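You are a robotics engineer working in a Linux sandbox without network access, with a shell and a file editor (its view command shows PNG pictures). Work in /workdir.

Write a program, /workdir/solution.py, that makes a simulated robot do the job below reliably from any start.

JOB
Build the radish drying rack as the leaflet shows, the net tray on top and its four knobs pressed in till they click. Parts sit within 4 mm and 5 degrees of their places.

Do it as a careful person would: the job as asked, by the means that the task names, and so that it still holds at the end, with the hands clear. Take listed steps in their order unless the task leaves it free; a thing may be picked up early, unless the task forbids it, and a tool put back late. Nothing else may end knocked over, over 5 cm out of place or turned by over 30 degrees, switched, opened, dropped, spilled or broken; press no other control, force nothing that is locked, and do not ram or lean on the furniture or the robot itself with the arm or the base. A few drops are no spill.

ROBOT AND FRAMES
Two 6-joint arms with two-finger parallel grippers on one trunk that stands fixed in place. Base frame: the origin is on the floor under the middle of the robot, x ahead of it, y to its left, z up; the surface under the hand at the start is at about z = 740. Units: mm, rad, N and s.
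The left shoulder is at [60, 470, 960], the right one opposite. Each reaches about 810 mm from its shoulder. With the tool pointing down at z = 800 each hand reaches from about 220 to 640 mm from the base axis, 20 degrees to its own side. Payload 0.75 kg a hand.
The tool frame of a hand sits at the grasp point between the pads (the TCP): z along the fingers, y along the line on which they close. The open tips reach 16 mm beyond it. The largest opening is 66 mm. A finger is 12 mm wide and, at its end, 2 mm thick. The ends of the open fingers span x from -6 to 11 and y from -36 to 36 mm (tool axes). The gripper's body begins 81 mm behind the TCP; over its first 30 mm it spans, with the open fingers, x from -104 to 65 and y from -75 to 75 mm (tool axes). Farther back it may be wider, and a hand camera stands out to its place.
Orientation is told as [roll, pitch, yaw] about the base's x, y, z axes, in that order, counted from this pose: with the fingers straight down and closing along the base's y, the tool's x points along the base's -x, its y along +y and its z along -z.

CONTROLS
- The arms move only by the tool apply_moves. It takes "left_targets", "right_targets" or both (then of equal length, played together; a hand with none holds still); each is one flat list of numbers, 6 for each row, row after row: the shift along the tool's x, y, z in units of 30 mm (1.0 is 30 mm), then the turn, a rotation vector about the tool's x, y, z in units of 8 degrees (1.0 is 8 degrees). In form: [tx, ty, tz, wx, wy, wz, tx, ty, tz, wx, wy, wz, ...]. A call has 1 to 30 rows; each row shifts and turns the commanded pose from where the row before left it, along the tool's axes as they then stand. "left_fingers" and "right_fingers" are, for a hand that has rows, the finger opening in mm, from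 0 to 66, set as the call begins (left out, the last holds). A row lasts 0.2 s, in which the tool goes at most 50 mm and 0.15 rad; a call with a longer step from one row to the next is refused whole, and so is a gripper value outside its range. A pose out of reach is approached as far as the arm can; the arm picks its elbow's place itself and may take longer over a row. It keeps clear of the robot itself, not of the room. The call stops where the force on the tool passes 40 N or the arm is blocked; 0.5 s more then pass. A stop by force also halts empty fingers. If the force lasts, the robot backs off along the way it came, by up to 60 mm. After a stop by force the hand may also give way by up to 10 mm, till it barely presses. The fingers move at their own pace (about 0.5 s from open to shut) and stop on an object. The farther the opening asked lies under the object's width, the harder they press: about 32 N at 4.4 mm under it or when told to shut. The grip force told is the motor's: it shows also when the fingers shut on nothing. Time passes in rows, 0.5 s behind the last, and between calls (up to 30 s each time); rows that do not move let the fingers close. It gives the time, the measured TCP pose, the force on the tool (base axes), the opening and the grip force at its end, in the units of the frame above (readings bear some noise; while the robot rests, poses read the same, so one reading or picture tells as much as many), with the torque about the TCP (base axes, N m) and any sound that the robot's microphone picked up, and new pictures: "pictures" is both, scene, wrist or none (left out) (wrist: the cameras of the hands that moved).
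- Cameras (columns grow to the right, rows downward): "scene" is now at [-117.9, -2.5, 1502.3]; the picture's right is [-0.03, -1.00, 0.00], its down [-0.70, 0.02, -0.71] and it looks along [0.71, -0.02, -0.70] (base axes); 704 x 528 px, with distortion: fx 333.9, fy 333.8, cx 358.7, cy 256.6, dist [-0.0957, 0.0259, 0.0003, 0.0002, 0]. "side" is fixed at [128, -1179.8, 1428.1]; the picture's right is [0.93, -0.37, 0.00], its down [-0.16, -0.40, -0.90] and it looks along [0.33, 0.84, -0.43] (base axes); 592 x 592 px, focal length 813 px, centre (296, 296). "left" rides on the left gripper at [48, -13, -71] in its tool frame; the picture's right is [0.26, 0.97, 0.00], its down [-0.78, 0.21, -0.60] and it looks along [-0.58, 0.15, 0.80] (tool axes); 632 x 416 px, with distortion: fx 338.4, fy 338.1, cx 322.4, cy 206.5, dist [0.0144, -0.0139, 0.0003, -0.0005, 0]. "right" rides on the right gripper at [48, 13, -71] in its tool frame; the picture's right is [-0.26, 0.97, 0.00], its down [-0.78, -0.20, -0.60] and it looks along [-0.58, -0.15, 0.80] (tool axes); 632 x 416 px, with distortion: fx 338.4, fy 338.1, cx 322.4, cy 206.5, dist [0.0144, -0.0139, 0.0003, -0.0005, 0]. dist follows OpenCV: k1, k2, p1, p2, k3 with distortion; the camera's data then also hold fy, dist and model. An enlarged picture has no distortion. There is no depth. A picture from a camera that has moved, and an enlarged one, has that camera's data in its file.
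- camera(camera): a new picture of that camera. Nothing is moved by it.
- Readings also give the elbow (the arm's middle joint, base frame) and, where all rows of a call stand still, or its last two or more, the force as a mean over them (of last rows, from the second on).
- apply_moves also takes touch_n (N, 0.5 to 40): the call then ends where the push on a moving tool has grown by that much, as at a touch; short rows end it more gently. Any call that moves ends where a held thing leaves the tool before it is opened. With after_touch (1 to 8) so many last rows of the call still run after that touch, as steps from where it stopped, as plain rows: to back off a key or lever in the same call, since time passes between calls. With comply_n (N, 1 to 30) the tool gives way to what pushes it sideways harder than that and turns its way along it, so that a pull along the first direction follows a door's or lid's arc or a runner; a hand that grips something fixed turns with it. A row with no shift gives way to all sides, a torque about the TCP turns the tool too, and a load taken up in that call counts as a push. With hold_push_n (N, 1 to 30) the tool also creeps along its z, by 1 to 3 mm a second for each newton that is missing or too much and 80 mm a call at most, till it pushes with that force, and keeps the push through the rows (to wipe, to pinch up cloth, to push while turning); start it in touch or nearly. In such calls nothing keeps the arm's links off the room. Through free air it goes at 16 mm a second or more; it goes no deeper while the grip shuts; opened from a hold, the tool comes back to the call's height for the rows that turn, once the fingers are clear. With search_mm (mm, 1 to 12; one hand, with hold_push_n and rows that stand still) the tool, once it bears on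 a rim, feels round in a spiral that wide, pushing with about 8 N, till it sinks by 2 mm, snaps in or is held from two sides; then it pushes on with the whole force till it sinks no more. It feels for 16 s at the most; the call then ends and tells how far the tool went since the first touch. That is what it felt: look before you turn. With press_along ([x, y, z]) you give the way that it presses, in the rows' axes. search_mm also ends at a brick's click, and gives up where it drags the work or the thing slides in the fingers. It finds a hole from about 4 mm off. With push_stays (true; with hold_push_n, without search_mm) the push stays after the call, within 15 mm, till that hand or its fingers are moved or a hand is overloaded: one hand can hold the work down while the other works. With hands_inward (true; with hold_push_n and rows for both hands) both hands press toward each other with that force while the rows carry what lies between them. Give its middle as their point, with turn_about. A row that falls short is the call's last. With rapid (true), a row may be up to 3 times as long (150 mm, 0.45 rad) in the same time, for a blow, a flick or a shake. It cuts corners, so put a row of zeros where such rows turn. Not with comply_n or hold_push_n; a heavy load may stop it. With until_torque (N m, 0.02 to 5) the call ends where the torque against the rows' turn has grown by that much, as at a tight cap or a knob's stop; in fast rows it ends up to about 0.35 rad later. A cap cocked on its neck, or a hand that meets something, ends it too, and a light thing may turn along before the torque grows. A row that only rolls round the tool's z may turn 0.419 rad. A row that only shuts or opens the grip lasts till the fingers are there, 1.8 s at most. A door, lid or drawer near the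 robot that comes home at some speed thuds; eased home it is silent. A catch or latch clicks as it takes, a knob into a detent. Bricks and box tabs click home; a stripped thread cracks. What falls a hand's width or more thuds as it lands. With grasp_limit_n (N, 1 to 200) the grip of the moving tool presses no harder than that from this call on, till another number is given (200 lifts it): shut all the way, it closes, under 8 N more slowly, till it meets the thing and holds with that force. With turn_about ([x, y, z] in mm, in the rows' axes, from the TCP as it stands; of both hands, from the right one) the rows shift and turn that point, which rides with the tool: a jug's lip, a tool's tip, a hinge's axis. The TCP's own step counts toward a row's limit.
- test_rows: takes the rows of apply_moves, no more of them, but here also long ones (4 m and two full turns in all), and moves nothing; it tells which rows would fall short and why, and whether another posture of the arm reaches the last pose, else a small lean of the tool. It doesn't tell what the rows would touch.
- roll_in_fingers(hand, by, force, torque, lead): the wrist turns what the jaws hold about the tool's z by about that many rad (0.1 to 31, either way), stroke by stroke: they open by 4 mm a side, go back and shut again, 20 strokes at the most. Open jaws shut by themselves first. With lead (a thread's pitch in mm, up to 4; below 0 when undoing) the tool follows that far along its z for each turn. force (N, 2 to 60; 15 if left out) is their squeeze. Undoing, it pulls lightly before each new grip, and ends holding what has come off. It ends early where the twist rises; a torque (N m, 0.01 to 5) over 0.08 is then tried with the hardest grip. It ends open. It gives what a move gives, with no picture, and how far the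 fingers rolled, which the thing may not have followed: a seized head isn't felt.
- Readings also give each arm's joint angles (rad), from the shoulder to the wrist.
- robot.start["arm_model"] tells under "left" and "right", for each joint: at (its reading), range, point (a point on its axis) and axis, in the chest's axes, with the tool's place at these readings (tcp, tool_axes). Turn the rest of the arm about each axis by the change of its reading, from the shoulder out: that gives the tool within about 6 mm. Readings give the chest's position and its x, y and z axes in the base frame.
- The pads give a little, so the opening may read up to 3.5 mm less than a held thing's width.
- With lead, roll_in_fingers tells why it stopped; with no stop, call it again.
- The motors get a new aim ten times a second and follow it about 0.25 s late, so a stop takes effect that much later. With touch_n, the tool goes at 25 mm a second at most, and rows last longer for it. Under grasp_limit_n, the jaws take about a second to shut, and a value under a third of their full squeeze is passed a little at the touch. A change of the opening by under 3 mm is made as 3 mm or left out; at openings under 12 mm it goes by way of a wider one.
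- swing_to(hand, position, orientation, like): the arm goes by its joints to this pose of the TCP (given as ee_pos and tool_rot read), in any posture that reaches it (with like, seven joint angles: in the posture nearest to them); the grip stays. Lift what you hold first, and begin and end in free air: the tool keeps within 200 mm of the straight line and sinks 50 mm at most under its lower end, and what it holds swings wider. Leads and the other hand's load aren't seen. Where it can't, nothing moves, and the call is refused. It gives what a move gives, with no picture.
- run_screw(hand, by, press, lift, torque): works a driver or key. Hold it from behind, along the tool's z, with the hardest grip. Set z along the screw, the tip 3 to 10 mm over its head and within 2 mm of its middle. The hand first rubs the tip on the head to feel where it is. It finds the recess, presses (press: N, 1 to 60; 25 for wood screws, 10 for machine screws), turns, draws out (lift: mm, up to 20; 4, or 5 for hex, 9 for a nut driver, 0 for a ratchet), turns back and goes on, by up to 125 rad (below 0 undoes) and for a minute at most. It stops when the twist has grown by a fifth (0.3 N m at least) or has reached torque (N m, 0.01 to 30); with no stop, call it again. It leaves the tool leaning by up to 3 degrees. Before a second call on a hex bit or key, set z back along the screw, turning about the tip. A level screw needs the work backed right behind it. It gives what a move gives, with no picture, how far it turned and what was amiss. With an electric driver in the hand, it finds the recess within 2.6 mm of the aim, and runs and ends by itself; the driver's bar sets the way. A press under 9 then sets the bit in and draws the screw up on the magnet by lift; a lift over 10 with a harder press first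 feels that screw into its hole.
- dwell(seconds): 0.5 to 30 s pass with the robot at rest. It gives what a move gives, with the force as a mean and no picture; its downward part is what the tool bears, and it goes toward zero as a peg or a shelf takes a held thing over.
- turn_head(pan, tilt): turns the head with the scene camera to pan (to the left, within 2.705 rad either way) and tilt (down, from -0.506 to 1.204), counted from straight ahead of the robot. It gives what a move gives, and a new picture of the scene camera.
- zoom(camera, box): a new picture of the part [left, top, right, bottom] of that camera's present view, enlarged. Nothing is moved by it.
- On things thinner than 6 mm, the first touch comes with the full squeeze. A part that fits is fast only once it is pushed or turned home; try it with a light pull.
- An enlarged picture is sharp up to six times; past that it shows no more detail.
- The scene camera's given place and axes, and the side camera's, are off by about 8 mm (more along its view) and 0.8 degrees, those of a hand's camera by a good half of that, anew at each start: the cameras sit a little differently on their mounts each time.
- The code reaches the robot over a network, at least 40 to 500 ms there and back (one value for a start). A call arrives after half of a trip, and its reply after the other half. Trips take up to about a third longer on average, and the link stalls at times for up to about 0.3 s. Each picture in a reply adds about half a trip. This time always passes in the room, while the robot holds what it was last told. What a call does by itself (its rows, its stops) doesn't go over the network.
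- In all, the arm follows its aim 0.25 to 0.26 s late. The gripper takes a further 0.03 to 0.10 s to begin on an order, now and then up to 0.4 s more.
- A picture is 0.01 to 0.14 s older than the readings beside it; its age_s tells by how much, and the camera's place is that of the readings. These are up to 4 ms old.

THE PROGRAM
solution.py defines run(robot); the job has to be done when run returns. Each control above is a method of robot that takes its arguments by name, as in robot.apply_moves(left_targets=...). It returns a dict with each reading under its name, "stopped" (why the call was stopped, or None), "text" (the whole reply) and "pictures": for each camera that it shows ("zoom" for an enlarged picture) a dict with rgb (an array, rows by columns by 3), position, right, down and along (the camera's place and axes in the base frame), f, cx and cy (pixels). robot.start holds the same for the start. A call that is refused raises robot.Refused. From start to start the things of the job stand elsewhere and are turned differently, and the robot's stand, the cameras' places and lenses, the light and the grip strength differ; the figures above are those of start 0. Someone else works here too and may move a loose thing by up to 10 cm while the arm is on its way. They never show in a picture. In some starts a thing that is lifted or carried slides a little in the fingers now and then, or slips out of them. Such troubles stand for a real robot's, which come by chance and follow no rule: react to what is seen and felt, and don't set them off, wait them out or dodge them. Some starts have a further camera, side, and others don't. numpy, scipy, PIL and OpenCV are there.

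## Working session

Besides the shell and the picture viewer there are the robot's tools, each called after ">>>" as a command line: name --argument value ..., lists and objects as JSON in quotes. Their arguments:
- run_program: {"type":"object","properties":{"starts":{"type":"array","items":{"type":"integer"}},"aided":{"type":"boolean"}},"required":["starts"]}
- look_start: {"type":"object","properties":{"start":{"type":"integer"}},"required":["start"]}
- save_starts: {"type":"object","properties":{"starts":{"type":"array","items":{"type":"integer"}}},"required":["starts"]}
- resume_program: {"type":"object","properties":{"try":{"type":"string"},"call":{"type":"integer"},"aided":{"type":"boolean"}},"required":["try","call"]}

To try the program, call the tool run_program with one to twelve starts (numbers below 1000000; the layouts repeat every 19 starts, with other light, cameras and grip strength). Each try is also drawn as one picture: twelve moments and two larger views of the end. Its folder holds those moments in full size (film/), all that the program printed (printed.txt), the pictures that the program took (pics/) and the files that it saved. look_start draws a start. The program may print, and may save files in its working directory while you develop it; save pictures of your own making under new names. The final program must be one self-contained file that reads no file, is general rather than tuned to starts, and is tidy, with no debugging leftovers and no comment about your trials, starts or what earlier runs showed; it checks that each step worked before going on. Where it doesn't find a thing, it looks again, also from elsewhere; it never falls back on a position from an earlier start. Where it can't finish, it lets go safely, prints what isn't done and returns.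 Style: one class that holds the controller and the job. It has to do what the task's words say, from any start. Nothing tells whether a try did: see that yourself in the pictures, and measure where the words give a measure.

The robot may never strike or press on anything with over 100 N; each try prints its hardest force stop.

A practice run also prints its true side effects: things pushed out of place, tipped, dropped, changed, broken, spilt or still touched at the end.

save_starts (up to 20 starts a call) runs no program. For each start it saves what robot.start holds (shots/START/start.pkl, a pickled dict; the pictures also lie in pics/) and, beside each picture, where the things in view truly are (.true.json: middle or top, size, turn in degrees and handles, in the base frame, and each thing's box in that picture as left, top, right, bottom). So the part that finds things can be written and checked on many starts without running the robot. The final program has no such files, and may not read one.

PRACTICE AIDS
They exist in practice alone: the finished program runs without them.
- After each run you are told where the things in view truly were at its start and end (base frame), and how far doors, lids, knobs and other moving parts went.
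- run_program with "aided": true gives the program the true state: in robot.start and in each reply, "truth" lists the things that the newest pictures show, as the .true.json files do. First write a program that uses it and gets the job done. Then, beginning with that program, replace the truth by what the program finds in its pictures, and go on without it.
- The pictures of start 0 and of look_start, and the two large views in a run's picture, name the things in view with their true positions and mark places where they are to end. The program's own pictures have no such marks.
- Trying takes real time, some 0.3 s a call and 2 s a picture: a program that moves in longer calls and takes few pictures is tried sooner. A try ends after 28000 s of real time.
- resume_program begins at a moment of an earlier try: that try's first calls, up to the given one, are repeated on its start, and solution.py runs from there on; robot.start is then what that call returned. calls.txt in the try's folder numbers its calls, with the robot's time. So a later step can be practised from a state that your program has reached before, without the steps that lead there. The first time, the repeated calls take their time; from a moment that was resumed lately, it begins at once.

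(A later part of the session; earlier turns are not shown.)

```bash
cd /workdir; cat src/e_arms.py; sed -n 256,282p src/h_job.py; cat my/r1.py my/r2.py; cat dev/lib.py; ls runs | tail -30
```

```text
# ---------------------------------------------------------------- arms and hands

UPPER_ARM, UPPER_BEND, FOREARM, HAND_LENGTH = 305.86, 0.196, 300.0, 199.8
JOINT_LOW = np.array([-1.9, -1.5, 0.6, -2.6, 0.22, -2.98])
JOINT_HIGH = np.array([1.9, 1.22, 2.95, 2.6, 2.12, 2.98])
FRICTION = np.array([1.5, 4.5, 6.0, 2.0, 2.0, 2.0]) / 1000  # how far an aim runs ahead of its joint, unloaded
STIFFNESS = np.array([230, 230, 230, 45, 45, 45]) * 1e3  # N mm per rad
LINK_WEIGHTS = np.array([10.9, 11.0, 5.15])  # N, as if at the elbow, the wrist and the TCP
EASY_LOAD = 13.2e3  # N mm; with an eighth more the shoulder can no longer lift
SHIFT_GRID = np.array(list(itertools.product(range(-4, 5), repeat=3)), float)
ERROR_SPREAD = np.r_[np.full(6, 0.05), spread(12, 1.2), spread(1, 0.3)]
MOUNTS = {"left": (48, -12.7, -70, -0.544, -0.4181, 1.2642),
          "right": (48, 12.7, -70, -0.4479, -0.5822, 1.7592)}
HAND_BODY = [block((-28, 28), (-75, 75), (-115, -78), DARK), block((-112, 0), (-32, 32), (-160, -86), DARK),
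             hull([(x, y, z) for x, z in ((25, -70), (57, -66), (66, -78), (25, -115)) for y in (-26, 26)], DARK),
             block((-38, 38), (-45, 45), (-225, -110), DARK)]


def finger_shape(side):
    blade = [(x, y, 16.2) for x in (-1.55, 8.36) for y in (0, 2)]
    blade += [(x, y, -39.7) for x, y in ((21.1, 5.46), (19.67, 26.3), (-21.43, 5.46), (-20.43, 26.3))]
    knuckle = [(x, y, z) for y in (5.5, 30)
               for x, z in ((19.6, -36.7), (28.6, -45.7), (32.6, -53.7), (29.6, -65), (-22.4, -39.7), (-30.4, -65))]
    return shape([], [hull(np.multiply(blade, (1, side, 1)), DARK)], [hull(np.multiply(knuckle, (1, side, 1)), DARK)])


def make_arm(name):
    """An arm: its joints as read (q) and as commanded (aim), its errors, and the nodes of its hand."""
    side = 1 if name == "left" else -1
    hand = frame(np.eye(4))
    return SimpleNamespace(
        name=name, side=side, shoulder=np.array([60.0, 470 * side, 960]), hand=hand, held=None, fumbled=False,
        q=None, aim=None, way=np.zeros(6), sag=np.zeros(6), width=66.0, force=np.zeros(3),
        errors=np.zeros(18), slack=np.eye(4), sightings=[], camera=frame(twist(np.array(MOUNTS[name])), hand),
        body=frame(np.eye(4), hand, shape(hidden=HAND_BODY), kind="hand"),
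        fingers=[frame(np.eye(4), hand, finger_shape(s), kind="finger") for s in (-1, 1)])


def elbow_and_wrist(q):
    """Their places, seen from the shoulder."""
    upper, fore = q[1] + UPPER_BEND, q[1] + q[2]
    elbow = UPPER_ARM * np.array([np.sin(upper), 0, np.cos(upper)])
    return np.array([elbow, elbow + FOREARM * np.array([np.sin(fore), 0, np.cos(fore)])]) @ about_z(q[0]).T


def forward(q):
    """The tool's pose, seen from the shoulder."""
    R = about_z(q[0]) @ about_y(q[1] + q[2]) @ about_z(q[3]) @ about_y(q[4]) @ about_z(q[5])
    return pose(elbow_and_wrist(q)[1] + HAND_LENGTH * R[:, 2], R)


def backward(T):
    """The joints for a tool pose seen from the shoulder, elbow up; None if it lies too far."""
    wrist = T[:3, 3] - HAND_LENGTH * T[:3, 2]
    out, span = np.hypot(*wrist[:2]), np.linalg.norm(wrist)
    cosine = (UPPER_ARM ** 2 + span ** 2 - FOREARM ** 2) / (2 * UPPER_ARM * span)
    if cosine > 1:
        return None
    upper = np.arctan2(out, wrist[2]) - np.arccos(cosine)
    fore = np.arctan2(out - UPPER_ARM * np.sin(upper), wrist[2] - UPPER_ARM * np.cos(upper))
    M = (about_z(bearing(wrist)) @ about_y(fore)).T @ T[:3, :3]
    return np.array([bearing(wrist), upper - UPPER_BEND, fore - upper + UPPER_BEND, np.arctan2(M[1, 2], M[0, 2]),
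                     np.arccos(np.clip(M[2, 2], -1, 1)), np.arctan2(M[2, 1], -M[2, 0])])


def shifted_aim(aim, by):
    """The joint aim for a commanded pose that is shifted without a turn."""
    found = backward(shifted(forward(aim), by))
    if found is None:
        raise RuntimeError("an arm cannot reach")
    return aim + wrap(found - aim)


def jacobian(q):
    """How the tool shifts and turns, in base axes, with each joint."""
    T = forward(q)
    moved = [forward(q + step) for step in 1e-5 * np.eye(6)]
    return 1e5 * np.array([np.r_[M[:3, 3] - T[:3, 3], rotation_vector(M[:3, :3] @ T[:3, :3].T)] for M in moved]).T


def modelled_pose(arm, q, errors):
    """Where the hand truly is at these readings, given the errors of the joints, the base and the tool."""
    return shifted(twist(errors[6:12]) @ forward(q + errors[:6]) @ twist(errors[12:]), arm.shoulder)


def hand_pose(arm, q):
    return modelled_pose(arm, q, arm.errors) @ arm.slack


def keep_pose(arm):
    """Takes the hand's pose as it was just seen to be the true one for the readings near by."""
    arm.slack = inverse(modelled_pose(arm, arm.q, arm.errors)) @ arm.hand.T


def joints_for(arm, T, margin=0.0):
    """The readings that truly put the hand at T; None if they lie beyond the limits less a margin."""
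    errors = arm.errors
    q = backward(inverse(twist(errors[6:12])) @ shifted(T, -arm.shoulder) @ inverse(twist(errors[12:]) @ arm.slack))
    if q is None:
        return None
    q = wrap(q - errors[:6])
    return q if np.all((q > JOINT_LOW + margin) & (q < JOINT_HIGH - margin)) else None


def learn_errors(arm):
    """Fits the arm's errors to the poses in which its camera has seen the hand."""
    def misses(x):
        return np.concatenate([untwist(inverse(modelled_pose(arm, q, x * ERROR_SPREAD)) @ T) / doubt
                               for q, T, doubt in arm.sightings] + [x])

    result = least_squares(misses, arm.errors / ERROR_SPREAD, loss="soft_l1", f_scale=2.5, max_nfev=12)
    arm.errors = result.x * ERROR_SPREAD


def shoulder_load(q, load):
    """The torque on the shoulder from the weight of the arm, and of a load that has its pose in the hand."""
    T, outward = forward(q), about_z(q[0])[:, 0]
    torque = LINK_WEIGHTS @ np.vstack([elbow_and_wrist(q), T[:3, 3]]) @ outward
    return torque + (WEIGHTS[load.kind] * carry(T, load.T[:3, 3]) @ outward if load else 0)


def friction(arm, q):
    """The joints' friction at q; the shoulder's grows with its load."""
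    return FRICTION + (0, 0.26 * shoulder_load(q, arm.held) / STIFFNESS[1], 0, 0, 0, 0)


def aim_for(arm, q):
    """The aims that bring the joints to q, on the way that they are going."""
    return q + FRICTION + friction(arm, q) * (arm.way - 1) + arm.sag


def give_way(way, step, band):
    """What joints do when their aims step: how far they move, and how far they then pull against their friction."""
    strain = way * band + step
    return strain - np.clip(strain, -band, band), np.clip(strain / band, -1, 1)


def shift_for(arm, q, way, point, goal, height_weight, caution):
    """The shift of the command that brings a point of the hand nearest to goal, whichever joints stick.

    The more caution, the less the shift differs from the way to goal itself.
    """
    here = carry(hand_pose(arm, q), point)
    motion = 1e5 * np.array([carry(hand_pose(arm, q + step), point) - here for step in 1e-5 * np.eye(6)])
    steps = np.linalg.inv(jacobian(q))[:, :3].T
    best = miss = goal - here
    bands = np.outer((0.75, 1.25), friction(arm, q))
    for size in (4.5, 1.2, 0.3):
        shifts = best + size * SHIFT_GRID
        cost = (caution * (shifts - miss) ** 2).sum(1)
        for band in bands:
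            cost += (((give_way(way, shifts @ steps, band)[0] @ motion - miss) * (1, 1, height_weight)) ** 2).sum(1)
        best = shifts[cost.argmin()]
    return best


def leaning(heading, tilt, roll=0.0):
    """A tool that points down and leans its tips toward heading, the camera behind them; degrees of tilt and roll."""
    return about_z(heading) @ about_y(np.pi - np.radians(tilt)) @ about_z(np.radians(roll))


def rows_between(aims):
    """The rows of apply_moves that take the commanded pose through these joint aims."""
    poses = [forward(aim) for aim in aims]
    steps = [untwist(inverse(A) @ B) for A, B in zip(poses, poses[1:])]
    return np.array(steps) / np.r_[np.full(3, 30), np.full(3, np.radians(8))]


def joint_line(start, end, step=38.0, eased=True):
    """Joint vectors from start (left out) to end, with the tool going step mm a row at most."""
    A, B = forward(start), forward(end)
    length = max(np.abs(end - start)[:3].max() * 400, np.linalg.norm(B[:3, 3] - A[:3, 3]))
    count = int(max(length / step, np.abs(end - start).max() / 0.12)) + 1
    while True:
        share = np.arange(count + 1) / count
        share = 0.2 * share + 0.4 * (1 - np.cos(np.pi * share)) if eased else share
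        path = start + np.outer(share, end - start)
        shift, turn = np.linalg.norm(rows_between(path).reshape(-1, 2, 3), axis=2).max(0)
        excess = max(shift * 30 / step, turn / 0.88)
        if excess <= 1:
            return list(path[1:])
        count = int(count * excess) + 1


        arm.sightings = [(q, T @ before @ inverse(arm.camera.T), doubt) for q, T, doubt in arm.sightings]

    def calibrate_arm(self, arm, tray):
        """Finds the arm's errors from pictures of a tray."""
        arm.sightings, arm.errors, views = [], np.zeros(18), []
        heading = bearing(place_of(tray) - arm.shoulder)
        near = max(0.0, np.linalg.norm((place_of(tray) - arm.shoulder)[:2]) - 500)
        for ahead, height, turn, tilt, roll in TRAY_LOOKOUTS:
            place = place_of(tray) + about_z(heading) @ (ahead - near, 0, height)
            if not self.visit(arm, pose(place, leaning(heading + turn, tilt, roll))):
                continue
            views.append(self.hand_view(arm))
            self.calibrate_camera(arm, views)
            doubt = spread(*((14, 3.5), (8, 2.5), (5, 1.5))[min(len(arm.sightings), 2)])
            groups, left = fit(views[-1:], self.things + arm.fingers, [(arm.hand, doubt)], wanted=self.things)
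            share, count = agreement(groups)
            if share > 0.7 and count > 60:
                arm.sightings.append((arm.q, arm.hand.T, left[0] + spread(0.5, 0.12)))
            if arm.sightings:
                learn_errors(arm)
            arm.hand.T = hand_pose(arm, arm.q)

    def calibrate(self):
        """Calibrates the head, then each arm over its nearest tray; again if that was moved meanwhile."""
        self.park(*self.arms)
        self.calibrate_head()
        self.survey()
# offline rehearsal of the planning, with perfect arms and no pictures
import sys;sys.path.insert(0,'/workdir/dev')
import lib
from lib import *
lib.aim_for=lambda arm,q:q
class Fake:
    Refused=KeyboardInterrupt
    def __init__(s,r): s.start=r
class R(RackBuilder):
    def send(s,arm,aims,opening=None,**k):
        arm.aim=arm.q=aims[-1].copy();arm.hand.T=hand_pose(arm,arm.q);s.rows+=len(aims);arm.force=np.zeros(3)
        if opening is not None: arm.width=opening or (WIDTHS[s.cur.kind]-1)
    def slide(s,arm,point,goal,*a):
        s.send(arm,[s.reach(arm,shifted(arm.hand.T,goal-carry(arm.hand.T,point)))])
    def bear(s,*a): pass
    def look(s,*a): s.snapped=True
    def see_neighbours(s,*a): pass
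    def hand_view(s,*a): pass
    def check_hold(s,*a): return 1
    def see_lean(s,*a): return 0
    def calibrate(s):
        s.park(*s.arms);s.calibrated=True
        for arm in s.arms:
            tray=min(of_kind(s.things,*TRAYS),key=lambda t:np.linalg.norm(place_of(t)-arm.shoulder));n=0
            heading = bearing(place_of(tray) - arm.shoulder);near = max(0.0, np.linalg.norm((place_of(tray) - arm.shoulder)[:2]) - 500)
            for ahead,height,turn,tilt,roll in TRAY_LOOKOUTS: n+=s.visit(arm,pose(place_of(tray)+about_z(heading)@(ahead-near,0,height),leaning(heading+turn,tilt,roll)))
            s.out.append(f'cal{n}');s.park(arm)
    def survey(s):
        s.park(*s.arms);s.awkward=[k for k in of_kind(s.things,'knob','post') if k.parent is None];s.surveyed=True
    def move(s,plan,seat,goal):
        if plan.cost==np.inf: return super().move(plan,seat,goal)
        s.cur=plan.thing;tag=plan.thing.kind[0]+('' if seat else '@%.0f,%.0f'%tuple(goal[:2,3]))
        T=best_leaving(plan.arm,plan.thing.kind,plan.hold,world(frame(goal,seat)),s.points(plan.thing))[1];L=part(plan.thing.kind,plan.hold)
        M=[shoulder_load(joints_for(plan.arm,X),L)/1000 for X in (world(plan.thing)@inverse(plan.hold),T)]
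        s.out.append(f'{tag}:{plan.arm.name[0].upper()}{plan.cost:.1f}'+(f'({M[0]:.1f}>{M[1]:.1f})' if max(M)>13.3 else ''))
        try: super().move(plan,seat,goal)
        except RuntimeError as e: s.out.append(f'!!{e}');raise
    def seize(s,arm,t,h):
        s.cur=t
        if t.kind==TRAYS[0]: s.out.append('d%.0f,%.0f,%.0f>%.0f,%.0f,%.0f:'%(*t.T[:2,3],np.degrees(bearing(t.T[:,0]))%180,*s.site[:2,3],np.degrees(bearing(s.site[:,0]))%180)+arm.name[0])
        return super().seize(arm,t,h)
    def press(s,k):
        try: super().press(k)
        except RuntimeError as e: s.out.append(f'!!{e}');raise
for n in map(int,sys.argv[1:]):
    d=glob.glob(f'/workdir/runs/02[23]_start{19+n%19}')[0];b=R(Fake(pickle.load(open(d+'/log.pkl','rb'))[0][2]))
    st=pickle.load(open(d+'/state.pkl','rb'));st.pop('unchecked');st.pop('clicks',0);b.__dict__.update(st);b.out=[];b.rows=0;t0=time.time()
    tt=of_kind(shot(n%19)[1],'knob');off=np.mean([place_of(k) for k in of_kind(b.things,'knob')],0)-np.mean([place_of(k) for k in tt],0)
    for a in b.arms: a.errors[6:8]=off[:2];a.hand.T=hand_pose(a,a.q)
    if n>=19:
        rng=np.random.default_rng(n)
        for _ in range(300):
            t=rng.choice([t for t in b.things if t.parent is None and t.kind!='board']);T=t.T;a=rng.uniform(0,7);t.T=shifted(pose(T[:3,3],about_z(rng.uniform(-.3,.3))@T[:3,:3]),rng.uniform(40,100)*np.array([np.cos(a),np.sin(a),0]))
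            P=skins([t]);c=((P[:,:2]-PLAN[0,0])/4).astype(int).clip(0,np.array(b.table.shape)-1)
            if KDTree(b.points(t)[:,:2]).query(P[:,:2])[0].min()>15 and b.table[c[:,0],c[:,1]].all() and min(np.linalg.norm(place_of(t)-a.shoulder) for a in b.arms)<740: b.out.append(f'moved {t.kind} {place_of(t)[:2].round()}');break
            t.T=T
    b.work();print(n,f'{time.time()-t0:.0f}s',b.rows,*b.out,flush=True)
    pickle.dump((b.things,b.fence,b.arms),open(f'/tmp/end{n}.pkl','wb'))
    im=np.full((800,1600,3),255,np.uint8);im[np.kron(b.table,np.ones((4,4)))[:790,:1600].nonzero()]=230
    for P,c in ((b.fence,(255,0,0)),(skins(b.things),(0,0,0))):
        for p in P: cv2.circle(im,(int(p[1]+800),int(p[0]-170)),1,c,-1)
    cv2.imwrite(f'/workdir/my/plan_{n}.png',cv2.resize(im[::-1,::-1],None,fx=.5,fy=.5,interpolation=cv2.INTER_AREA))
# rehearsal: a knob has fallen somewhere round the rack
import sys
src=open('/workdir/my/r1.py').read();exec(src[:src.index('for n in map(int')])
import copy,io,contextlib
N=int(sys.argv[1])
for n in map(int,sys.argv[2:]):
    d=glob.glob(f'/workdir/runs/02[23]_start{19+n%19}')[0];start=pickle.load(open(d+'/log.pkl','rb'))[0][2]
    for trial in range(N):
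        b=R(Fake(start));st=pickle.load(open(d+'/state.pkl','rb'));st.pop('unchecked');st.pop('clicks',0);b.__dict__.update(st);b.out=[];b.rows=0;t0=time.time()
        b.things,b.fence,b.arms=pickle.load(open(f'/tmp/end{n}.pkl','rb'));b.calibrated=True
        rng=np.random.default_rng(100*n+trial);k=of_kind(b.things,'knob')[rng.integers(4)];top=k.parent;p0=place_of(k);k.parent=None
        others=[t for t in b.things if t is not k]
        base=of_kind(b.things,TRAYS[0])[0];low=skins([base]+of_kind(b.things,'board'));tree=KDTree(low[:,:2])
        mode=['free','touch','net','nettouch'][trial%4]
        while True:
            h=rng.uniform(0,7)
            if mode.startswith('net'):
                P=carry(world(top),(rng.uniform(-100,100),rng.uniform(-58,58),FLOOR_TOP+11.65));k.T=laid(P,h)
                L=carry(inverse(world(top)),skins([k]));gap=min((np.array([106,64])-np.abs(L[:,:2]).max(0)).min(),KDTree(np.array(CORNERS)[:,:2]).query(L[:,:2])[0].min()-13.4)
                if 0<gap<(1.5 if mode=='nettouch' else 99): break
            else:
                P=np.r_[p0[:2]+rng.normal(0,70,2),751.65];k.T=laid(P,h);S=skins([k]);gap=tree.query(S[:,:2])[0].min()
                inside_=[np.all(np.abs(carry(inverse(world(t)),S)[:,:2])<t.shape.high[:2]-(9.4 if t is base else 0),1).any() for t in [base]+of_kind(b.things,'board')]
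                if P[0]>240 and not any(inside_) and 1.5<gap<(3 if mode=='touch' else 999): break
        b.clicked={0,1,2,3};b.site=world(base)
        o=io.StringIO()
        with contextlib.redirect_stdout(o): b.work()
        print(n,trial,mode,np.round(carry(inverse(base.T),P)),f'h{np.degrees(h-bearing(base.T[:,0]))%360:.0f} gap {gap:.0f}','OK' if 'is built' in o.getvalue() else 'FAIL '+o.getvalue().strip()[-45:],*b.out,f'{time.time()-t0:.0f}s',flush=True)
import glob,time,pickle,json,sys
import os
for _p in sorted(glob.glob(os.environ.get('SRC','/workdir/src')+'/*.py')): exec(compile(open(_p).read(),_p,'exec'))
np.set_printoptions(precision=2,suppress=True,linewidth=170)
def draw(view,groups,scale=2):
    im=cv2.resize(view.rgb.clip(0,255).astype(np.uint8),None,fx=scale,fy=scale,interpolation=cv2.INTER_CUBIC)
    for g in groups:
        if g.view is not view: continue
        ok=(g.weight>0)&(np.abs(edge_gaps(g))<1.3) if hasattr(g,'weight') else np.ones(len(g.points),bool)
        for p,o in zip(edge_pixels(g),ok):
            cv2.circle(im,tuple(int(x) for x in np.round(((p+.5)*scale-.5)*16)),14 if scale<3 else 24,(0,255,0) if o else (255,0,255),-1,cv2.LINE_AA,4)
    return im
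def mont(ims,n,path,scale=1):
    h=max(i.shape[0] for i in ims);w=max(i.shape[1] for i in ims)
    ims=[np.pad(i,((0,h-i.shape[0]),(0,w-i.shape[1]),(0,0))) for i in ims]
    while len(ims)%n: ims.append(ims[0]*0)
    m=np.vstack([np.hstack(ims[i:i+n]) for i in range(0,len(ims),n)])
    if scale!=1: m=cv2.resize(m,None,fx=scale,fy=scale,interpolation=cv2.INTER_AREA if scale<1 else cv2.INTER_CUBIC)
    cv2.imwrite(path,m[...,::-1])
def truth_things(T):
    out=[];seen=set()
    for t in T:
        c=np.array(t['centre']);a=np.radians(t['yaw']);n=t['name']
        if (n,tuple(c)) in seen: continue
        seen.add((n,tuple(c)))
        if 'tray' in n: out.append(part(n,pose(c-[0,0,16],about_z(a))))
        elif 'knob' in n:
            R=about_z(a+np.pi)@about_y(np.pi/2);out.append(part('knob',pose(c-4.5*R[:,2],R)))
    P=np.array(sorted({tuple(t['centre']) for t in T if 'post' in t['name']}));dy=[o for o in out if o.kind=='drip tray'][0].T[1,3]
    for side in (P[P[:,1]>dy],P[P[:,1]<dy]):
        if len(side)<4: continue
        d=unit(side[-1]-side[0]);c=side.mean(0)-48*d
        b=part('board',pose([c[0],c[1],740],about_z(bearing(d))));out.append(b)
        for k in range(2,6): out.append(part('post',pose(HOLES[k]),b))
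    return out
def shot(s):
    r=pickle.load(open(f'/workdir/shots/{s}/start.pkl','rb'));T=[]
    for f in sorted(glob.glob(f'/workdir/shots/{s}/pics/*.true.json')):
        t=json.load(open(f));T+=t if isinstance(t,list) else t['things']
    return r,truth_things(T)
070_start100
070_start102
070_start94
070_start96
070_start97
070_start99
071_start101
071_start103
071_start104
071_start105
071_start106
071_start107
071_start108
071_start109
071_start110
071_start111
071_start112
071_start114
072_start113
072_start115
072_start116
072_start117
072_start118
072_start119
072_start120
072_start121
072_start45
072_start89
072_start92
072_start96
```

```bash
cd /workdir; cat dev/dbg.py dev/w.py; ls runs/072_start121 | head -20; tail -40 runs/072_start121/dbg.txt | cut -c1-220; cat dev/replay.py
```

```text
import pickle,time,traceback
np.set_printoptions(precision=1,suppress=True,linewidth=200)
def deg(x): return np.round(np.r_[x[:3],np.degrees(x[3:])],2)
class Log:
    def __init__(s,robot): s.robot=robot;s.log=[('start',{},robot.start)];s.start=robot.start;s.Refused=robot.Refused;s.truth=robot.start.get('truth');s.t=0
    def __getattr__(s,n):
        def f(**k):
            r=getattr(s.robot,n)(**k);s.log.append((n,k,r))
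            if r.get('truth'): s.truth=r['truth']
            s.t=r.get('t',s.t)
            return r
        return f
    def save(s): pickle.dump(s.log,open('log.pkl','wb'))
LOG=open('dbg.txt','w')
def say(*a,**k):
    print(*a,*[f'{n}={np.round(v,2) if not isinstance(v,str) else v}' for n,v in k.items()],file=LOG,flush=True)
def draw(view,groups,scale=1.5):
    im=cv2.resize(view.rgb.clip(0,255).astype(np.uint8),None,fx=scale,fy=scale,interpolation=cv2.INTER_CUBIC)
    for g in groups:
        if g.view is not view: continue
        ok=(g.weight>0)&(np.abs(edge_gaps(g))<1.3) if hasattr(g,'weight') else np.ones(len(g.points),bool)
        for p,o in zip(edge_pixels(g),ok):
            cv2.circle(im,tuple(int(x) for x in np.round(((p+.5)*scale-.5)*16)),14,(0,255,0) if o else (255,0,255),-1,cv2.LINE_AA,4)
    return im
def _note(self,tag,view=None,groups=(),**k):
    n=len(self.robot.log)-1
    say(f'[{n} {self.robot.t:.0f}s] {tag}',**k)
    if view is not None: cv2.imwrite(f'fit_{n:03d}_{tag.replace(" ","_")}.jpg',draw(view,groups)[...,::-1])
RackBuilder.note=_note
_fit=fit;LAST={}
def fit(views,things,free,wanted=None,search=True):
    g,l=_fit(views,things,free,wanted,search);LAST.update(views=views,groups=g,left=l);return g,l
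def _n(s): return f'[{len(s.robot.log)-1} {s.robot.t:.0f}s]'
def _pic(s,tag):
    for k,v in enumerate(LAST.get('views',[])):
        cv2.imwrite(f'fit_{len(s.robot.log)-1:04d}_{tag.replace(" ","_")}{k or ""}.jpg',draw(v,LAST['groups'],1.5 if v.size[0]<800 else 1)[...,::-1],[1,80])
def _r(v): return ' '.join(f'{x:.1f}' for x in v)
class X(RackBuilder):
    def advance(s):
        try: return super().advance()
        except Exception as e:
            tb=traceback.extract_tb(e.__traceback__)
            say(_n(s),'!!!',e,'<','<'.join(f.name for f in tb[::-1][:7]));s.errs=getattr(s,'errs',[])+[f'{len(s.robot.log)-1}:{e}'];raise
    def read(s,r):
        super().read(r)
        if r.get('heard') and hasattr(s.robot,'log'): say(_n(s),'HEARD',r['heard'])
    def survey(s):
        try: super().survey()
        finally:
            say(_n(s),'survey',str({k:s.missing(k) for k in COUNTS if s.missing(k)}),'; '.join(f'{t.kind} {place_of(t)[0]:.0f},{place_of(t)[1]:.0f},{place_of(t)[2]-740:.0f}' for t in s.things if t.parent is None),'built',len(family(s.things,of_kind(s.things,TRAYS[0])[0])) if s.things else 0)
    def calibrate_arm(s,arm,tray):
        super().calibrate_arm(arm,tray)
        res=[deg(untwist(inverse(modelled_pose(arm,q,arm.errors))@T)) for q,T,_ in arm.sightings]
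        say(_n(s),'calibrated',arm.name,len(res),'res',_r(np.abs(res).max(0)) if res else '','err',_r(np.degrees(arm.errors[:6])),'|',_r(deg(arm.errors[6:12])))
    def check_hold(s,arm,view):
        t=arm.held;h=t.T
        try: return super().check_hold(arm,view)
        finally:
            if not getattr(s,'_in',0): say(_n(s),'  hold',arm.name[0],_r(deg(untwist(t.T@inverse(h)))),f'a={agreement(LAST["groups"])[0]:.2f}/{agreement(LAST["groups"])[1]}');_pic(s,'hold')
            s._h=f' hold {_r(deg(untwist(t.T@inverse(h))))} a={agreement(LAST["groups"])[0]:.2f}/{agreement(LAST["groups"])[1]}'
    def look(s,arm,target,play=1.0):
        H=arm.hand.T;W=world(target) if target else None;s._h=''
        s._in=1
        try: return super().look(arm,target,play)
        finally:
            s._in=0
            g=LAST['groups'];rel=''
            if target:
                d=carry(inverse(arm.hand.T),place_of(target))-carry(inverse(H),W[:3,3])
                rel=f'{target.kind} rel {_r(arm.hand.T[:3,:3]@d)} moved {_r(place_of(target)-W[:3,3])} a={agreement(g,[target])[0]:.2f}/{agreement(g,[target])[1]} all={agreement(g)[0]:.2f}/{agreement(g)[1]}'
            say(_n(s),'  look',arm.name[0],rel,s._h);_pic(s,target.kind if target else 'hold')
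    def move(s,plan,seat,goal):
        if plan.cost<np.inf: say(_n(s),'MOVE',plan.thing.kind,_r(place_of(plan.thing)),'->',_r(world(frame(goal,seat))[:3,3]),plan.arm.name,f'cost {plan.cost:.1f} tilt-in-hand {angle_between(plan.hold[:3,2],-UP):.0f}')
        super().move(plan,seat,goal)
    def set_base(s,b):
        say(_n(s),'BASE',_r(place_of(b)),f'{np.degrees(bearing(b.T[:,0])):.0f}')
        try: super().set_base(b)
        finally: say(_n(s),'  site',_r(s.site[:3,3]),f'{np.degrees(bearing(s.site[:,0])):.0f}','got',_r(place_of(b)),f'{np.degrees(bearing(world(b)[:,0])):.0f}')
    def put_back(s,arm):
        say(_n(s),'PUT BACK',arm.held.kind);super().put_back(arm)
    def lift(s,arm,point,by):
        n=len(s.robot.log);p=carry(arm.hand.T,point);super().lift(arm,point,by)
        say(_n(s),f'    lift n={len(s.robot.log)-n}',_r(carry(arm.hand.T,point)-p),'F',_r(arm.force))
    def set_fingers(s,arm,o):
        super().set_fingers(arm,o)
        if not o: say(_n(s),'  grip',f'{arm.width:.1f}')
    def settle(s,arm,point,goal,*a):
        n=len(s.robot.log);r=super().settle(arm,point,goal,*a)
        say(_n(s),f'    settle z={goal[2]-740:.1f} n={len(s.robot.log)-n} off',_r(carry(arm.hand.T,point)-goal),'F',_r(arm.force));return r
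    def glide(s,arm,point,goal,heights,slant):
        n=len(s.robot.log);e0=carry(arm.hand.T,point)-goal;r=super().glide(arm,point,goal,heights,slant)
        say(_n(s),f'    glide n={len(s.robot.log)-n} from',_r(e0),'to',_r(r),'F',_r(arm.force));return r
    def truly(s,thing):
        if not s.robot.truth: return ''
        p=carry(world(thing),(29 if thing.kind=='post' else 4 if thing.kind=='knob' else 16)*UP)
        c=[t for t in s.robot.truth if thing.kind in t['name']]
        if not c: return ''
        t=min(c,key=lambda t:np.linalg.norm(t['centre']-p))
        return f"t{t['tilt']} z{t['centre'][2]:.0f} sway "+''.join(str(min(9,u['tilt'])) for u in s.robot.truth if 'post' in u['name'] and u is not t and np.linalg.norm(u['centre'][:2]-s.site[:2,3])<140 and u['centre'][2]>795)
    def bear(s,arm,f):
        p=place_of(arm.hand);a=s.truly(arm.held);super().bear(arm,f)
        say(_n(s),'    bear',arm.held.kind,'went',_r(place_of(arm.hand)-p),'F',_r(arm.force),a,'->',s.truly(arm.held))
    def stroke(s,arm,socket):
        s._p=place_of(arm.hand);r=super().stroke(arm,socket)
        say(_n(s),'    STROKE',r,'F',_r(arm.force));return r
    def see_lean(s,arm,socket):
        r=super().see_lean(arm,socket);g=LAST['groups']
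        say(_n(s),f'    LEAN {r:.1f} true',s.truly(arm.held),'went',_r(place_of(arm.hand)-s._p),f'level {grip_on(arm.held)[2]:.0f} a={agreement(g,[arm.held])[0]:.2f} all={agreement(g)[0]:.2f}');_pic(s,'lean');return r
    def see_neighbours(s,arm,view,thing):
        P=[t.T for t in s.things];super().see_neighbours(arm,view,thing)
        for t,T in zip(s.things,P):
            if t.T is not T: say(_n(s),'    neighbour',t.kind,_r(deg(untwist(inverse(T)@t.T))))
    def seize(s,arm,thing,hold):
        r=super().seize(arm,thing,hold)
        if not r: say(_n(s),'  NO ROOM')
        return r
    def calibrate_camera(s,arm,views):
        super().calibrate_camera(arm,views);say(_n(s),'  mount',_r(arm.camera.T[:3,3]-MOUNTS[arm.name][:3]))
    def square_up(s,arm,T,tol):
        n=len(s.robot.log);super().square_up(arm,T,tol)
        say(_n(s),f'    square n={len(s.robot.log)-n} off',_r(np.degrees(rotation_vector(T[:3,:3]@arm.hand.T[:3,:3].T))))
    def lower(s,arm,seat,goal,lean):
        r=super().lower(arm,seat,goal,lean);say(_n(s),'  lower',bool(r),_r(deg(untwist(inverse(world(frame(goal,seat)))@world(arm.held)))));return r
    def leave(s,arm,seat,goal):
        t=arm.held;super().leave(arm,seat,goal)
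        if seat: say(_n(s),'  left','OK' if t.parent is seat else 'NOT SEATED',_r(carry(inverse(world(seat)),place_of(t))),f'tilt {angle_between(world(t)[:3,2],world(seat)[:3,2]):.1f}')
    def press(s,k):
        say(_n(s),'PRESS',_r(place_of(k)),f'z0={k.T[2,3]:.1f}')
        try: super().press(k)
        finally: say(_n(s),'  pressed',f'F {max(r[a.name+"_ft_force"][2] for _,_,r in s.robot.log[-9:] if "t" in r and "left_ft_force" in r for a in s.arms):.1f}')
def run(robot):
    rb=Log(robot);x=X(rb);t0=time.process_time()
    try: x.work()
    except Exception: say(traceback.format_exc());print(traceback.format_exc())
    finally:
        print(f'{len(rb.log)} calls {rb.t:.0f}s cpu {time.process_time()-t0:.0f}',*getattr(x,'errs',[]),sep=' | ')
        for _,_,r in rb.log[1:]:
            for p in r.get('pictures',{}).values(): p['rgb']=cv2.imencode('.png',p['rgb'])[1]
        rb.save()
calls.txt
dbg.txt
film
film.png
fit_0051_knob.jpg
fit_0060_hold.jpg
fit_0063_hold.jpg
fit_0077_knob.jpg
fit_0080_drip_tray.jpg
fit_0090_drip_tray.jpg
fit_0108_post.jpg
fit_0118_hold.jpg
fit_0120_drip_tray.jpg
fit_0129_drip_tray.jpg
fit_0137_hold.jpg
fit_0141_lean.jpg
fit_0144_post.jpg
fit_0146_post.jpg
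fit_0156_hold.jpg
fit_0158_drip_tray.jpg
[665 1129s]     settle z=18.4 n=1 off -0.4 0.1 -0.4 F 0.3 -0.4 1.8
[666 1130s]   grip 22.4
[669 1134s]     lift n=3 0.7 -0.1 31.0 F 1.1 -0.5 -3.0
[670 1134s]   hold r 0.3 0.2 -0.2 -0.0 -0.1 0.1 a=0.81/125
[673 1145s]   look r net tray rel 1.1 -1.8 0.8 moved 0.8 -1.7 0.1 a=0.64/333 all=0.66/512  hold 0.1 0.0 -0.0 -0.1 0.0 0.0 a=0.67/100
[675 1147s]     settle z=232.6 n=2 off -0.2 -0.1 -1.5 F -3.1 -0.4 0.1
[676 1148s]     square n=1 off -0.0 0.1 -0.3
[680 1151s]     glide n=4 from -0.3 0.0 31.1 to -0.2 -0.7 16.2 F -3.2 -0.9 1.0
[681 1152s]   look r net tray rel -0.1 -0.3 0.1 moved -0.2 -0.2 0.0 a=0.76/330 all=0.71/528  hold 0.0 0.0 -0.1 -0.0 -0.2 0.0 a=0.66/116
[684 1155s]     glide n=3 from 0.0 -0.6 16.1 to -0.9 1.0 13.3 F -4.0 -1.6 1.6
[688 1158s]     glide n=4 from -0.9 1.0 13.3 to -0.1 0.3 3.7 F -3.0 -1.6 0.9
[691 1161s]     glide n=3 from -0.1 0.3 3.7 to -0.2 0.0 -0.5 F -2.8 0.0 0.8
[692 1162s]     bear knob went 0.4 0.0 -0.6 F -1.4 -0.5 1.0 t0 z958 sway 00000000 -> t0 z958 sway 00000000
[692 1162s]   lower True -0.1 0.1 -1.1 0.2 0.4 -0.1
[695 1166s]   look r knob rel 0.2 -0.4 -1.2 moved 0.0 -0.5 -0.7 a=0.90/59 all=0.77/760 
[695 1166s]   left OK 110.7 68.1 33.6 tilt 0.9
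[695 1166s] PRESS 531.8 -101.6 953.8 z0=33.6
[698 1177s]   look r knob rel -0.4 0.3 0.9 moved -0.4 0.4 0.2 a=0.86/72 all=0.88/186 
[699 1178s]   grip 0.0
[701 1181s]     settle z=235.2 n=1 off 0.5 0.2 0.6 F 2.8 2.5 4.2
[705 1184s] HEARD snap
[709 1190s]     lift n=3 1.6 0.2 30.2 F -4.5 -3.9 -1.7
[709 1190s]   pressed F 14.1
[709 1190s] !!! a part cannot be brought to its place < move<move<fill_corner<advance<advance
[718 1212s] survey {} drip tray 461,8,0; board 454,-166,-0; board 444,217,0; knob 671,-108,12 built 14
[718 1212s] !!! a part cannot be brought to its place < move<move<fill_corner<advance<advance
[725 1231s] survey {} drip tray 461,8,0; board 454,-166,-0; board 444,217,0; knob 669,-107,12 built 14
[725 1231s] !!! a part cannot be brought to its place < move<move<fill_corner<advance<advance
[732 1250s] survey {} drip tray 461,8,0; board 454,-166,-0; board 444,217,0; knob 669,-107,12 built 14
[732 1250s] !!! a part cannot be brought to its place < move<move<fill_corner<advance<advance
[739 1269s] survey {} drip tray 461,8,0; board 454,-166,-0; board 444,217,0; knob 669,-107,12 built 14
[739 1269s] !!! a part cannot be brought to its place < move<move<fill_corner<advance<advance
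[746 1288s] survey {} drip tray 461,8,0; board 454,-166,-0; board 444,217,0; knob 669,-107,12 built 14
[746 1288s] !!! a part cannot be brought to its place < move<move<fill_corner<advance<advance
[753 1307s] survey {} drip tray 461,8,0; board 454,-166,-0; board 444,217,0; knob 669,-106,12 built 14
[753 1307s] !!! a part cannot be brought to its place < move<move<fill_corner<advance<advance
[760 1326s] survey {} drip tray 461,8,0; board 454,-166,0; board 444,217,0; knob 669,-107,12 built 14
[760 1326s] !!! a part cannot be brought to its place < move<move<fill_corner<advance<advance
[767 1345s] survey {} drip tray 461,8,0; board 454,-166,-0; board 444,217,0; knob 669,-106,12 built 14
[767 1345s] !!! a part cannot be brought to its place < move<move<fill_corner<advance<advance
# replays a try offline up to a call, with the try's own code; gives the builder and the module's globals
import glob,pickle,os,sys,cv2,numpy as np,types,tempfile
class Stop(BaseException): pass
def decode(r):
    r=dict(r);r['pictures']={k:dict(p,rgb=cv2.imdecode(p['rgb'],1) if p['rgb'].ndim<3 else p['rgb']) for k,p in r.get('pictures',{}).items()};return r
def state(d,N):
    D=glob.glob(f'/workdir/runs/{d}*')[0];f=f'{D}/state_{N}.pkl'
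    if os.path.exists(f): return pickle.load(open(f,'rb'))
    log=pickle.load(open(D+'/log.pkl','rb'));cwd=os.getcwd();os.chdir(tempfile.mkdtemp())
    G={'__name__':'x'};exec(open(D+'/solution.py').read(),G)
    class Fake:
        start=log[0][2];Refused=KeyError;n=0
        def __getattr__(s,name):
            def g(**k):
                Fake.n+=1
                if Fake.n>N: raise Stop
                assert log[Fake.n][0]==name,(Fake.n,name,log[Fake.n][0])
                return decode(log[Fake.n][2])
            return g
    b=G['RackBuilder'](Fake())
    try: b.work()
    except Stop: pass
    os.chdir(cwd);st={k:v for k,v in b.__dict__.items() if k!='robot'};pickle.dump(st,open(f,'wb'));return st
def collect(d,method='look'):
    """States (and arguments) just before each call of a method, with the number of calls made by then."""
    D=glob.glob(f'/workdir/runs/{d}*')[0];f=f'{D}/states_{method}.pkl'
    if os.path.exists(f): return pickle.load(open(f,'rb'))
    log=pickle.load(open(D+'/log.pkl','rb'));cwd=os.getcwd();os.chdir(tempfile.mkdtemp())
    G={'__name__':'x'};exec(open(D+'/solution.py').read(),G);out=[]
    class Fake:
        start=log[0][2];Refused=KeyError;n=0
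        def __getattr__(s,name):
            def g(**k):
                Fake.n+=1
                if Fake.n>=len(log) or log[Fake.n][0]!=name: raise Stop
                return decode(log[Fake.n][2])
            return g
    B=G['RackBuilder'];orig=getattr(B,method)
    def hook(s,*a,**k):
        out.append((Fake.n,pickle.dumps(({k:v for k,v in s.__dict__.items() if k not in('robot','head_picture')},a))));return orig(s,*a,**k)
    setattr(B,method,hook)
    try: B(Fake()).work()
    except Stop: pass
    os.chdir(cwd);pickle.dump(out,open(f,'wb'));return out
if __name__=='__main__':
    for d in sys.argv[1:]: print(d,len(collect(d)))
```

```bash
cd /workdir; time python my/r1.py 7 2>&1 | tail -5; ls runs/072_start121/film runs/072_start121/*.png
```

```text
The rack is built and its four knobs have clicked.
7 42s 2037 cal7 cal7 d507,34,107>480,25,90:l k@310,100:L1.0 p:L1.0 p:L0.8 p:R1.2 k@450,-560:R10.2(13.3>10.8) p:R0.9 s:L1.3 p:L0.8 p:L0.7 p:R1.1 p:R1.0 n:R1.8 k:L3.3 k:L3.8 k:R2.8 k:R2.6
runs/072_start121/film.png

runs/072_start121/film:
00_0s.png
01_54s.png
02_103s.png
03_198s.png
04_343s.png
05_511s.png
06_691s.png
07_855s.png
08_1023s.png
09_1200s.png
10_1276s.png
11_1352s.png
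real	0m43.027s
user	0m43.052s
sys	0m0.072s
```

```bash
cd /workdir; grep -E "survey|MOVE|BASE|site|calibrated" runs/072_start121/dbg.txt | cut -c1-260 | head -30; grep -E "survey|MOVE|BASE|site" runs/072_start45/dbg.txt | cut -c1-260 | head -12;  grep -E "survey|MOVE|BASE|site" runs/070_start102/dbg.txt | cut -c1-260 | head -12
```

```text
[10 14s] survey {} net tray 545,-321,0; slatted tray 482,483,0; drip tray 492,22,0; board 455,-166,0; board 444,216,0; knob 338,267,12; knob 345,32,12; knob 305,-251,12; knob 669,-107,12 built 1
[26 79s] calibrated left 6 res 0.3 0.7 0.3 0.1 0.2 0.1 err -0.3 0.1 0.0 2.7 0.4 1.0 | -8.1 -3.3 -0.6 0.1 -0.2 -0.1
[43 143s] calibrated right 7 res 0.3 0.4 0.2 0.1 0.1 0.1 err 0.8 -0.1 0.0 -1.6 -1.7 1.3 | -7.7 -1.4 -0.3 -0.1 0.0 0.1
[48 151s] survey {} net tray 545,-321,0; slatted tray 482,483,0; drip tray 492,22,0; board 444,216,0; board 455,-166,0; knob 338,267,12; knob 345,32,12; knob 305,-251,12; knob 669,-107,12 built 1
[48 151s] MOVE knob 345.3 32.2 751.7 -> 450.0 -560.0 751.6 right cost 1.1 tilt-in-hand 102
[77 225s] BASE 492.3 21.6 740.0 -73
[80 266s]   site 460.0 25.0 740.0 90 got 492.3 21.6 740.0 -73
[87 288s] survey {} net tray 545,-321,0; slatted tray 482,483,0; drip tray 592,23,0; board 444,216,0; board 455,-166,0; knob 338,267,12; knob 450,-559,12; knob 305,-251,12; knob 671,-111,12 built 1
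[87 288s] BASE 592.0 22.9 740.0 -70
[101 344s]   site 460.0 10.0 740.0 90 got 460.8 8.5 740.0 -90
[106 352s] survey {} net tray 545,-321,0; slatted tray 482,483,0; drip tray 461,8,0; board 455,-166,-0; board 444,216,0; knob 338,267,12; knob 450,-559,12; knob 305,-251,12; knob 669,-107,12 built 1
[106 352s] MOVE post 420.0 213.9 756.0 -> 527.4 119.3 772.0 left cost 1.2 tilt-in-hand 18
[144 407s] MOVE post 467.7 219.2 756.0 -> 391.0 118.0 772.0 left cost 0.8 tilt-in-hand 18
[179 447s] MOVE post 575.4 -165.2 756.0 -> 531.5 -98.8 772.0 right cost 1.1 tilt-in-hand 18
[215 499s] MOVE post 432.0 -166.8 756.0 -> 395.2 -103.4 772.0 right cost 0.8 tilt-in-hand 18
[300 593s] survey {} net tray 545,-321,-0; slatted tray 482,483,0; drip tray 461,8,0; board 444,217,0; board 456,-166,0; knob 338,267,12; knob 450,-559,12; knob 305,-251,12; knob 669,-107,12 built 5
[300 593s] MOVE slatted tray 482.3 483.1 740.0 -> 461.1 8.2 830.0 left cost 1.3 tilt-in-hand 12
[341 656s] survey {} net tray 545,-321,0; drip tray 461,8,0; board 444,217,0; board 456,-166,0; knob 338,267,12; knob 450,-559,12; knob 305,-251,12; knob 669,-107,12 built 6
[341 656s] MOVE post 515.6 222.7 756.0 -> 527.7 119.0 862.0 left cost 0.8 tilt-in-hand 18
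[375 707s] MOVE post 563.6 227.8 756.0 -> 391.3 118.2 862.0 left cost 0.8 tilt-in-hand 18
[411 750s] MOVE post 480.1 -166.1 756.0 -> 531.1 -99.2 862.2 right cost 1.2 tilt-in-hand 18
[450 805s] MOVE post 528.4 -166.1 756.0 -> 394.8 -103.7 861.9 right cost 1.3 tilt-in-hand 26
[489 855s] survey {} net tray 545,-321,0; drip tray 461,8,0; board 454,-166,-0; board 444,217,0; knob 338,267,12; knob 450,-559,12; knob 305,-251,12; knob 669,-107,12 built 10
[489 855s] MOVE net tray 545.0 -320.7 740.0 -> 461.3 8.1 920.0 right cost 1.7 tilt-in-hand 24
[537 935s] survey {} drip tray 462,8,0; board 444,217,0; board 454,-166,0; knob 338,267,12; knob 450,-559,12; knob 305,-251,12; knob 669,-107,12 built 11
[537 935s] MOVE knob 338.2 267.1 751.6 -> 528.0 118.8 954.3 left cost 3.5 tilt-in-hand 102
[584 1007s] MOVE knob 304.8 -250.6 751.6 -> 391.7 117.5 954.5 right cost 3.0 tilt-in-hand 65
[659 1116s] MOVE knob 450.2 -559.2 751.6 -> 531.0 -99.3 954.5 right cost 2.7 tilt-in-hand 90
[718 1212s] survey {} drip tray 461,8,0; board 454,-166,-0; board 444,217,0; knob 671,-108,12 built 14
[725 1231s] survey {} drip tray 461,8,0; board 454,-166,-0; board 444,217,0; knob 669,-107,12 built 14
[10 15s] survey {'knob': 1} net tray 539,-324,-0; slatted tray 487,481,0; drip tray 491,19,0; board 445,214,0; board 451,-168,0; knob 340,267,12; knob 344,32,12; knob 300,-250,12 built 1
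[48 148s] survey {} net tray 539,-324,0; slatted tray 487,481,0; drip tray 491,19,0; board 445,214,0; board 451,-168,0; knob 340,267,12; knob 344,32,12; knob 300,-250,12; knob 667,-111,12 built 1
[48 148s] MOVE knob 344.0 32.0 751.6 -> 310.0 100.0 751.6 left cost 0.8 tilt-in-hand 90
[77 213s] BASE 491.0 19.4 740.0 -73
[88 261s]   site 460.0 10.0 740.0 90 got 461.6 9.0 740.0 -89
[95 284s] survey {} net tray 539,-324,-0; slatted tray 487,481,0; drip tray 460,9,0; board 445,214,0; board 452,-168,0; knob 340,267,12; knob 302,102,12; knob 300,-250,12; knob 666,-113,12 built 1
[95 284s] MOVE post 420.9 212.5 756.0 -> 526.0 120.3 772.0 left cost 0.9 tilt-in-hand 18
[150 345s] MOVE post 469.3 216.5 756.0 -> 390.6 118.1 772.0 left cost 0.8 tilt-in-hand 18
[186 384s] MOVE post 571.6 -168.4 756.0 -> 531.2 -98.4 772.0 right cost 1.1 tilt-in-hand 18
[222 433s] MOVE post 427.7 -168.5 756.0 -> 394.1 -102.9 772.0 right cost 0.8 tilt-in-hand 18
[291 507s] survey {} net tray 539,-324,-0; slatted tray 487,481,0; drip tray 460,9,0; board 444,215,0; board 451,-169,0; knob 340,267,12; knob 300,-250,12; knob 302,102,12; knob 666,-112,12 built 5
[291 507s] MOVE slatted tray 486.6 480.8 740.0 -> 460.4 8.9 830.0 left cost 1.3 tilt-in-hand 12
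[10 16s] survey {} net tray 539,-333,0; slatted tray 489,471,0; drip tray 492,10,0; board 446,205,0; board 452,-178,0; knob 342,258,12; knob 345,23,12; knob 300,-260,12; knob 666,-122,12 built 1
[48 153s] survey {} net tray 539,-333,0; slatted tray 489,471,0; drip tray 492,10,0; board 452,-178,-0; board 447,205,-0; knob 342,258,12; knob 345,23,12; knob 300,-260,12; knob 666,-122,12 built 1
[48 153s] MOVE knob 345.2 22.6 751.6 -> 310.0 100.0 751.6 left cost 0.8 tilt-in-hand 90
[72 214s] BASE 492.0 9.8 740.0 -73
[83 264s]   site 460.0 10.0 740.0 90 got 464.7 11.6 740.0 -88
[88 272s] survey {} net tray 539,-333,0; slatted tray 489,471,0; drip tray 467,10,0; board 452,-178,-0; board 447,205,0; knob 342,258,12; knob 318,99,12; knob 300,-260,12; knob 666,-122,12 built 1
[88 272s] MOVE post 422.6 203.0 756.0 -> 530.8 121.9 772.0 left cost 0.9 tilt-in-hand 18
[122 327s] MOVE post 469.5 208.1 756.0 -> 393.2 118.4 772.0 left cost 0.8 tilt-in-hand 18
[155 370s] MOVE post 572.1 -178.3 756.0 -> 537.3 -95.7 772.0 right cost 1.2 tilt-in-hand 18
[190 424s] MOVE knob 666.3 -121.8 751.6 -> 450.0 -560.0 751.6 right cost 9.3 tilt-in-hand 133
[221 474s] MOVE post 428.9 -177.8 756.0 -> 402.8 -102.8 772.0 right cost 0.8 tilt-in-hand 18
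[275 550s] survey {} net tray 539,-333,0; slatted tray 489,471,0; drip tray 467,10,0; board 448,205,0; board 455,-179,0; knob 342,258,12; knob 450,-554,12; knob 318,99,12; knob 300,-260,12 built 5
```

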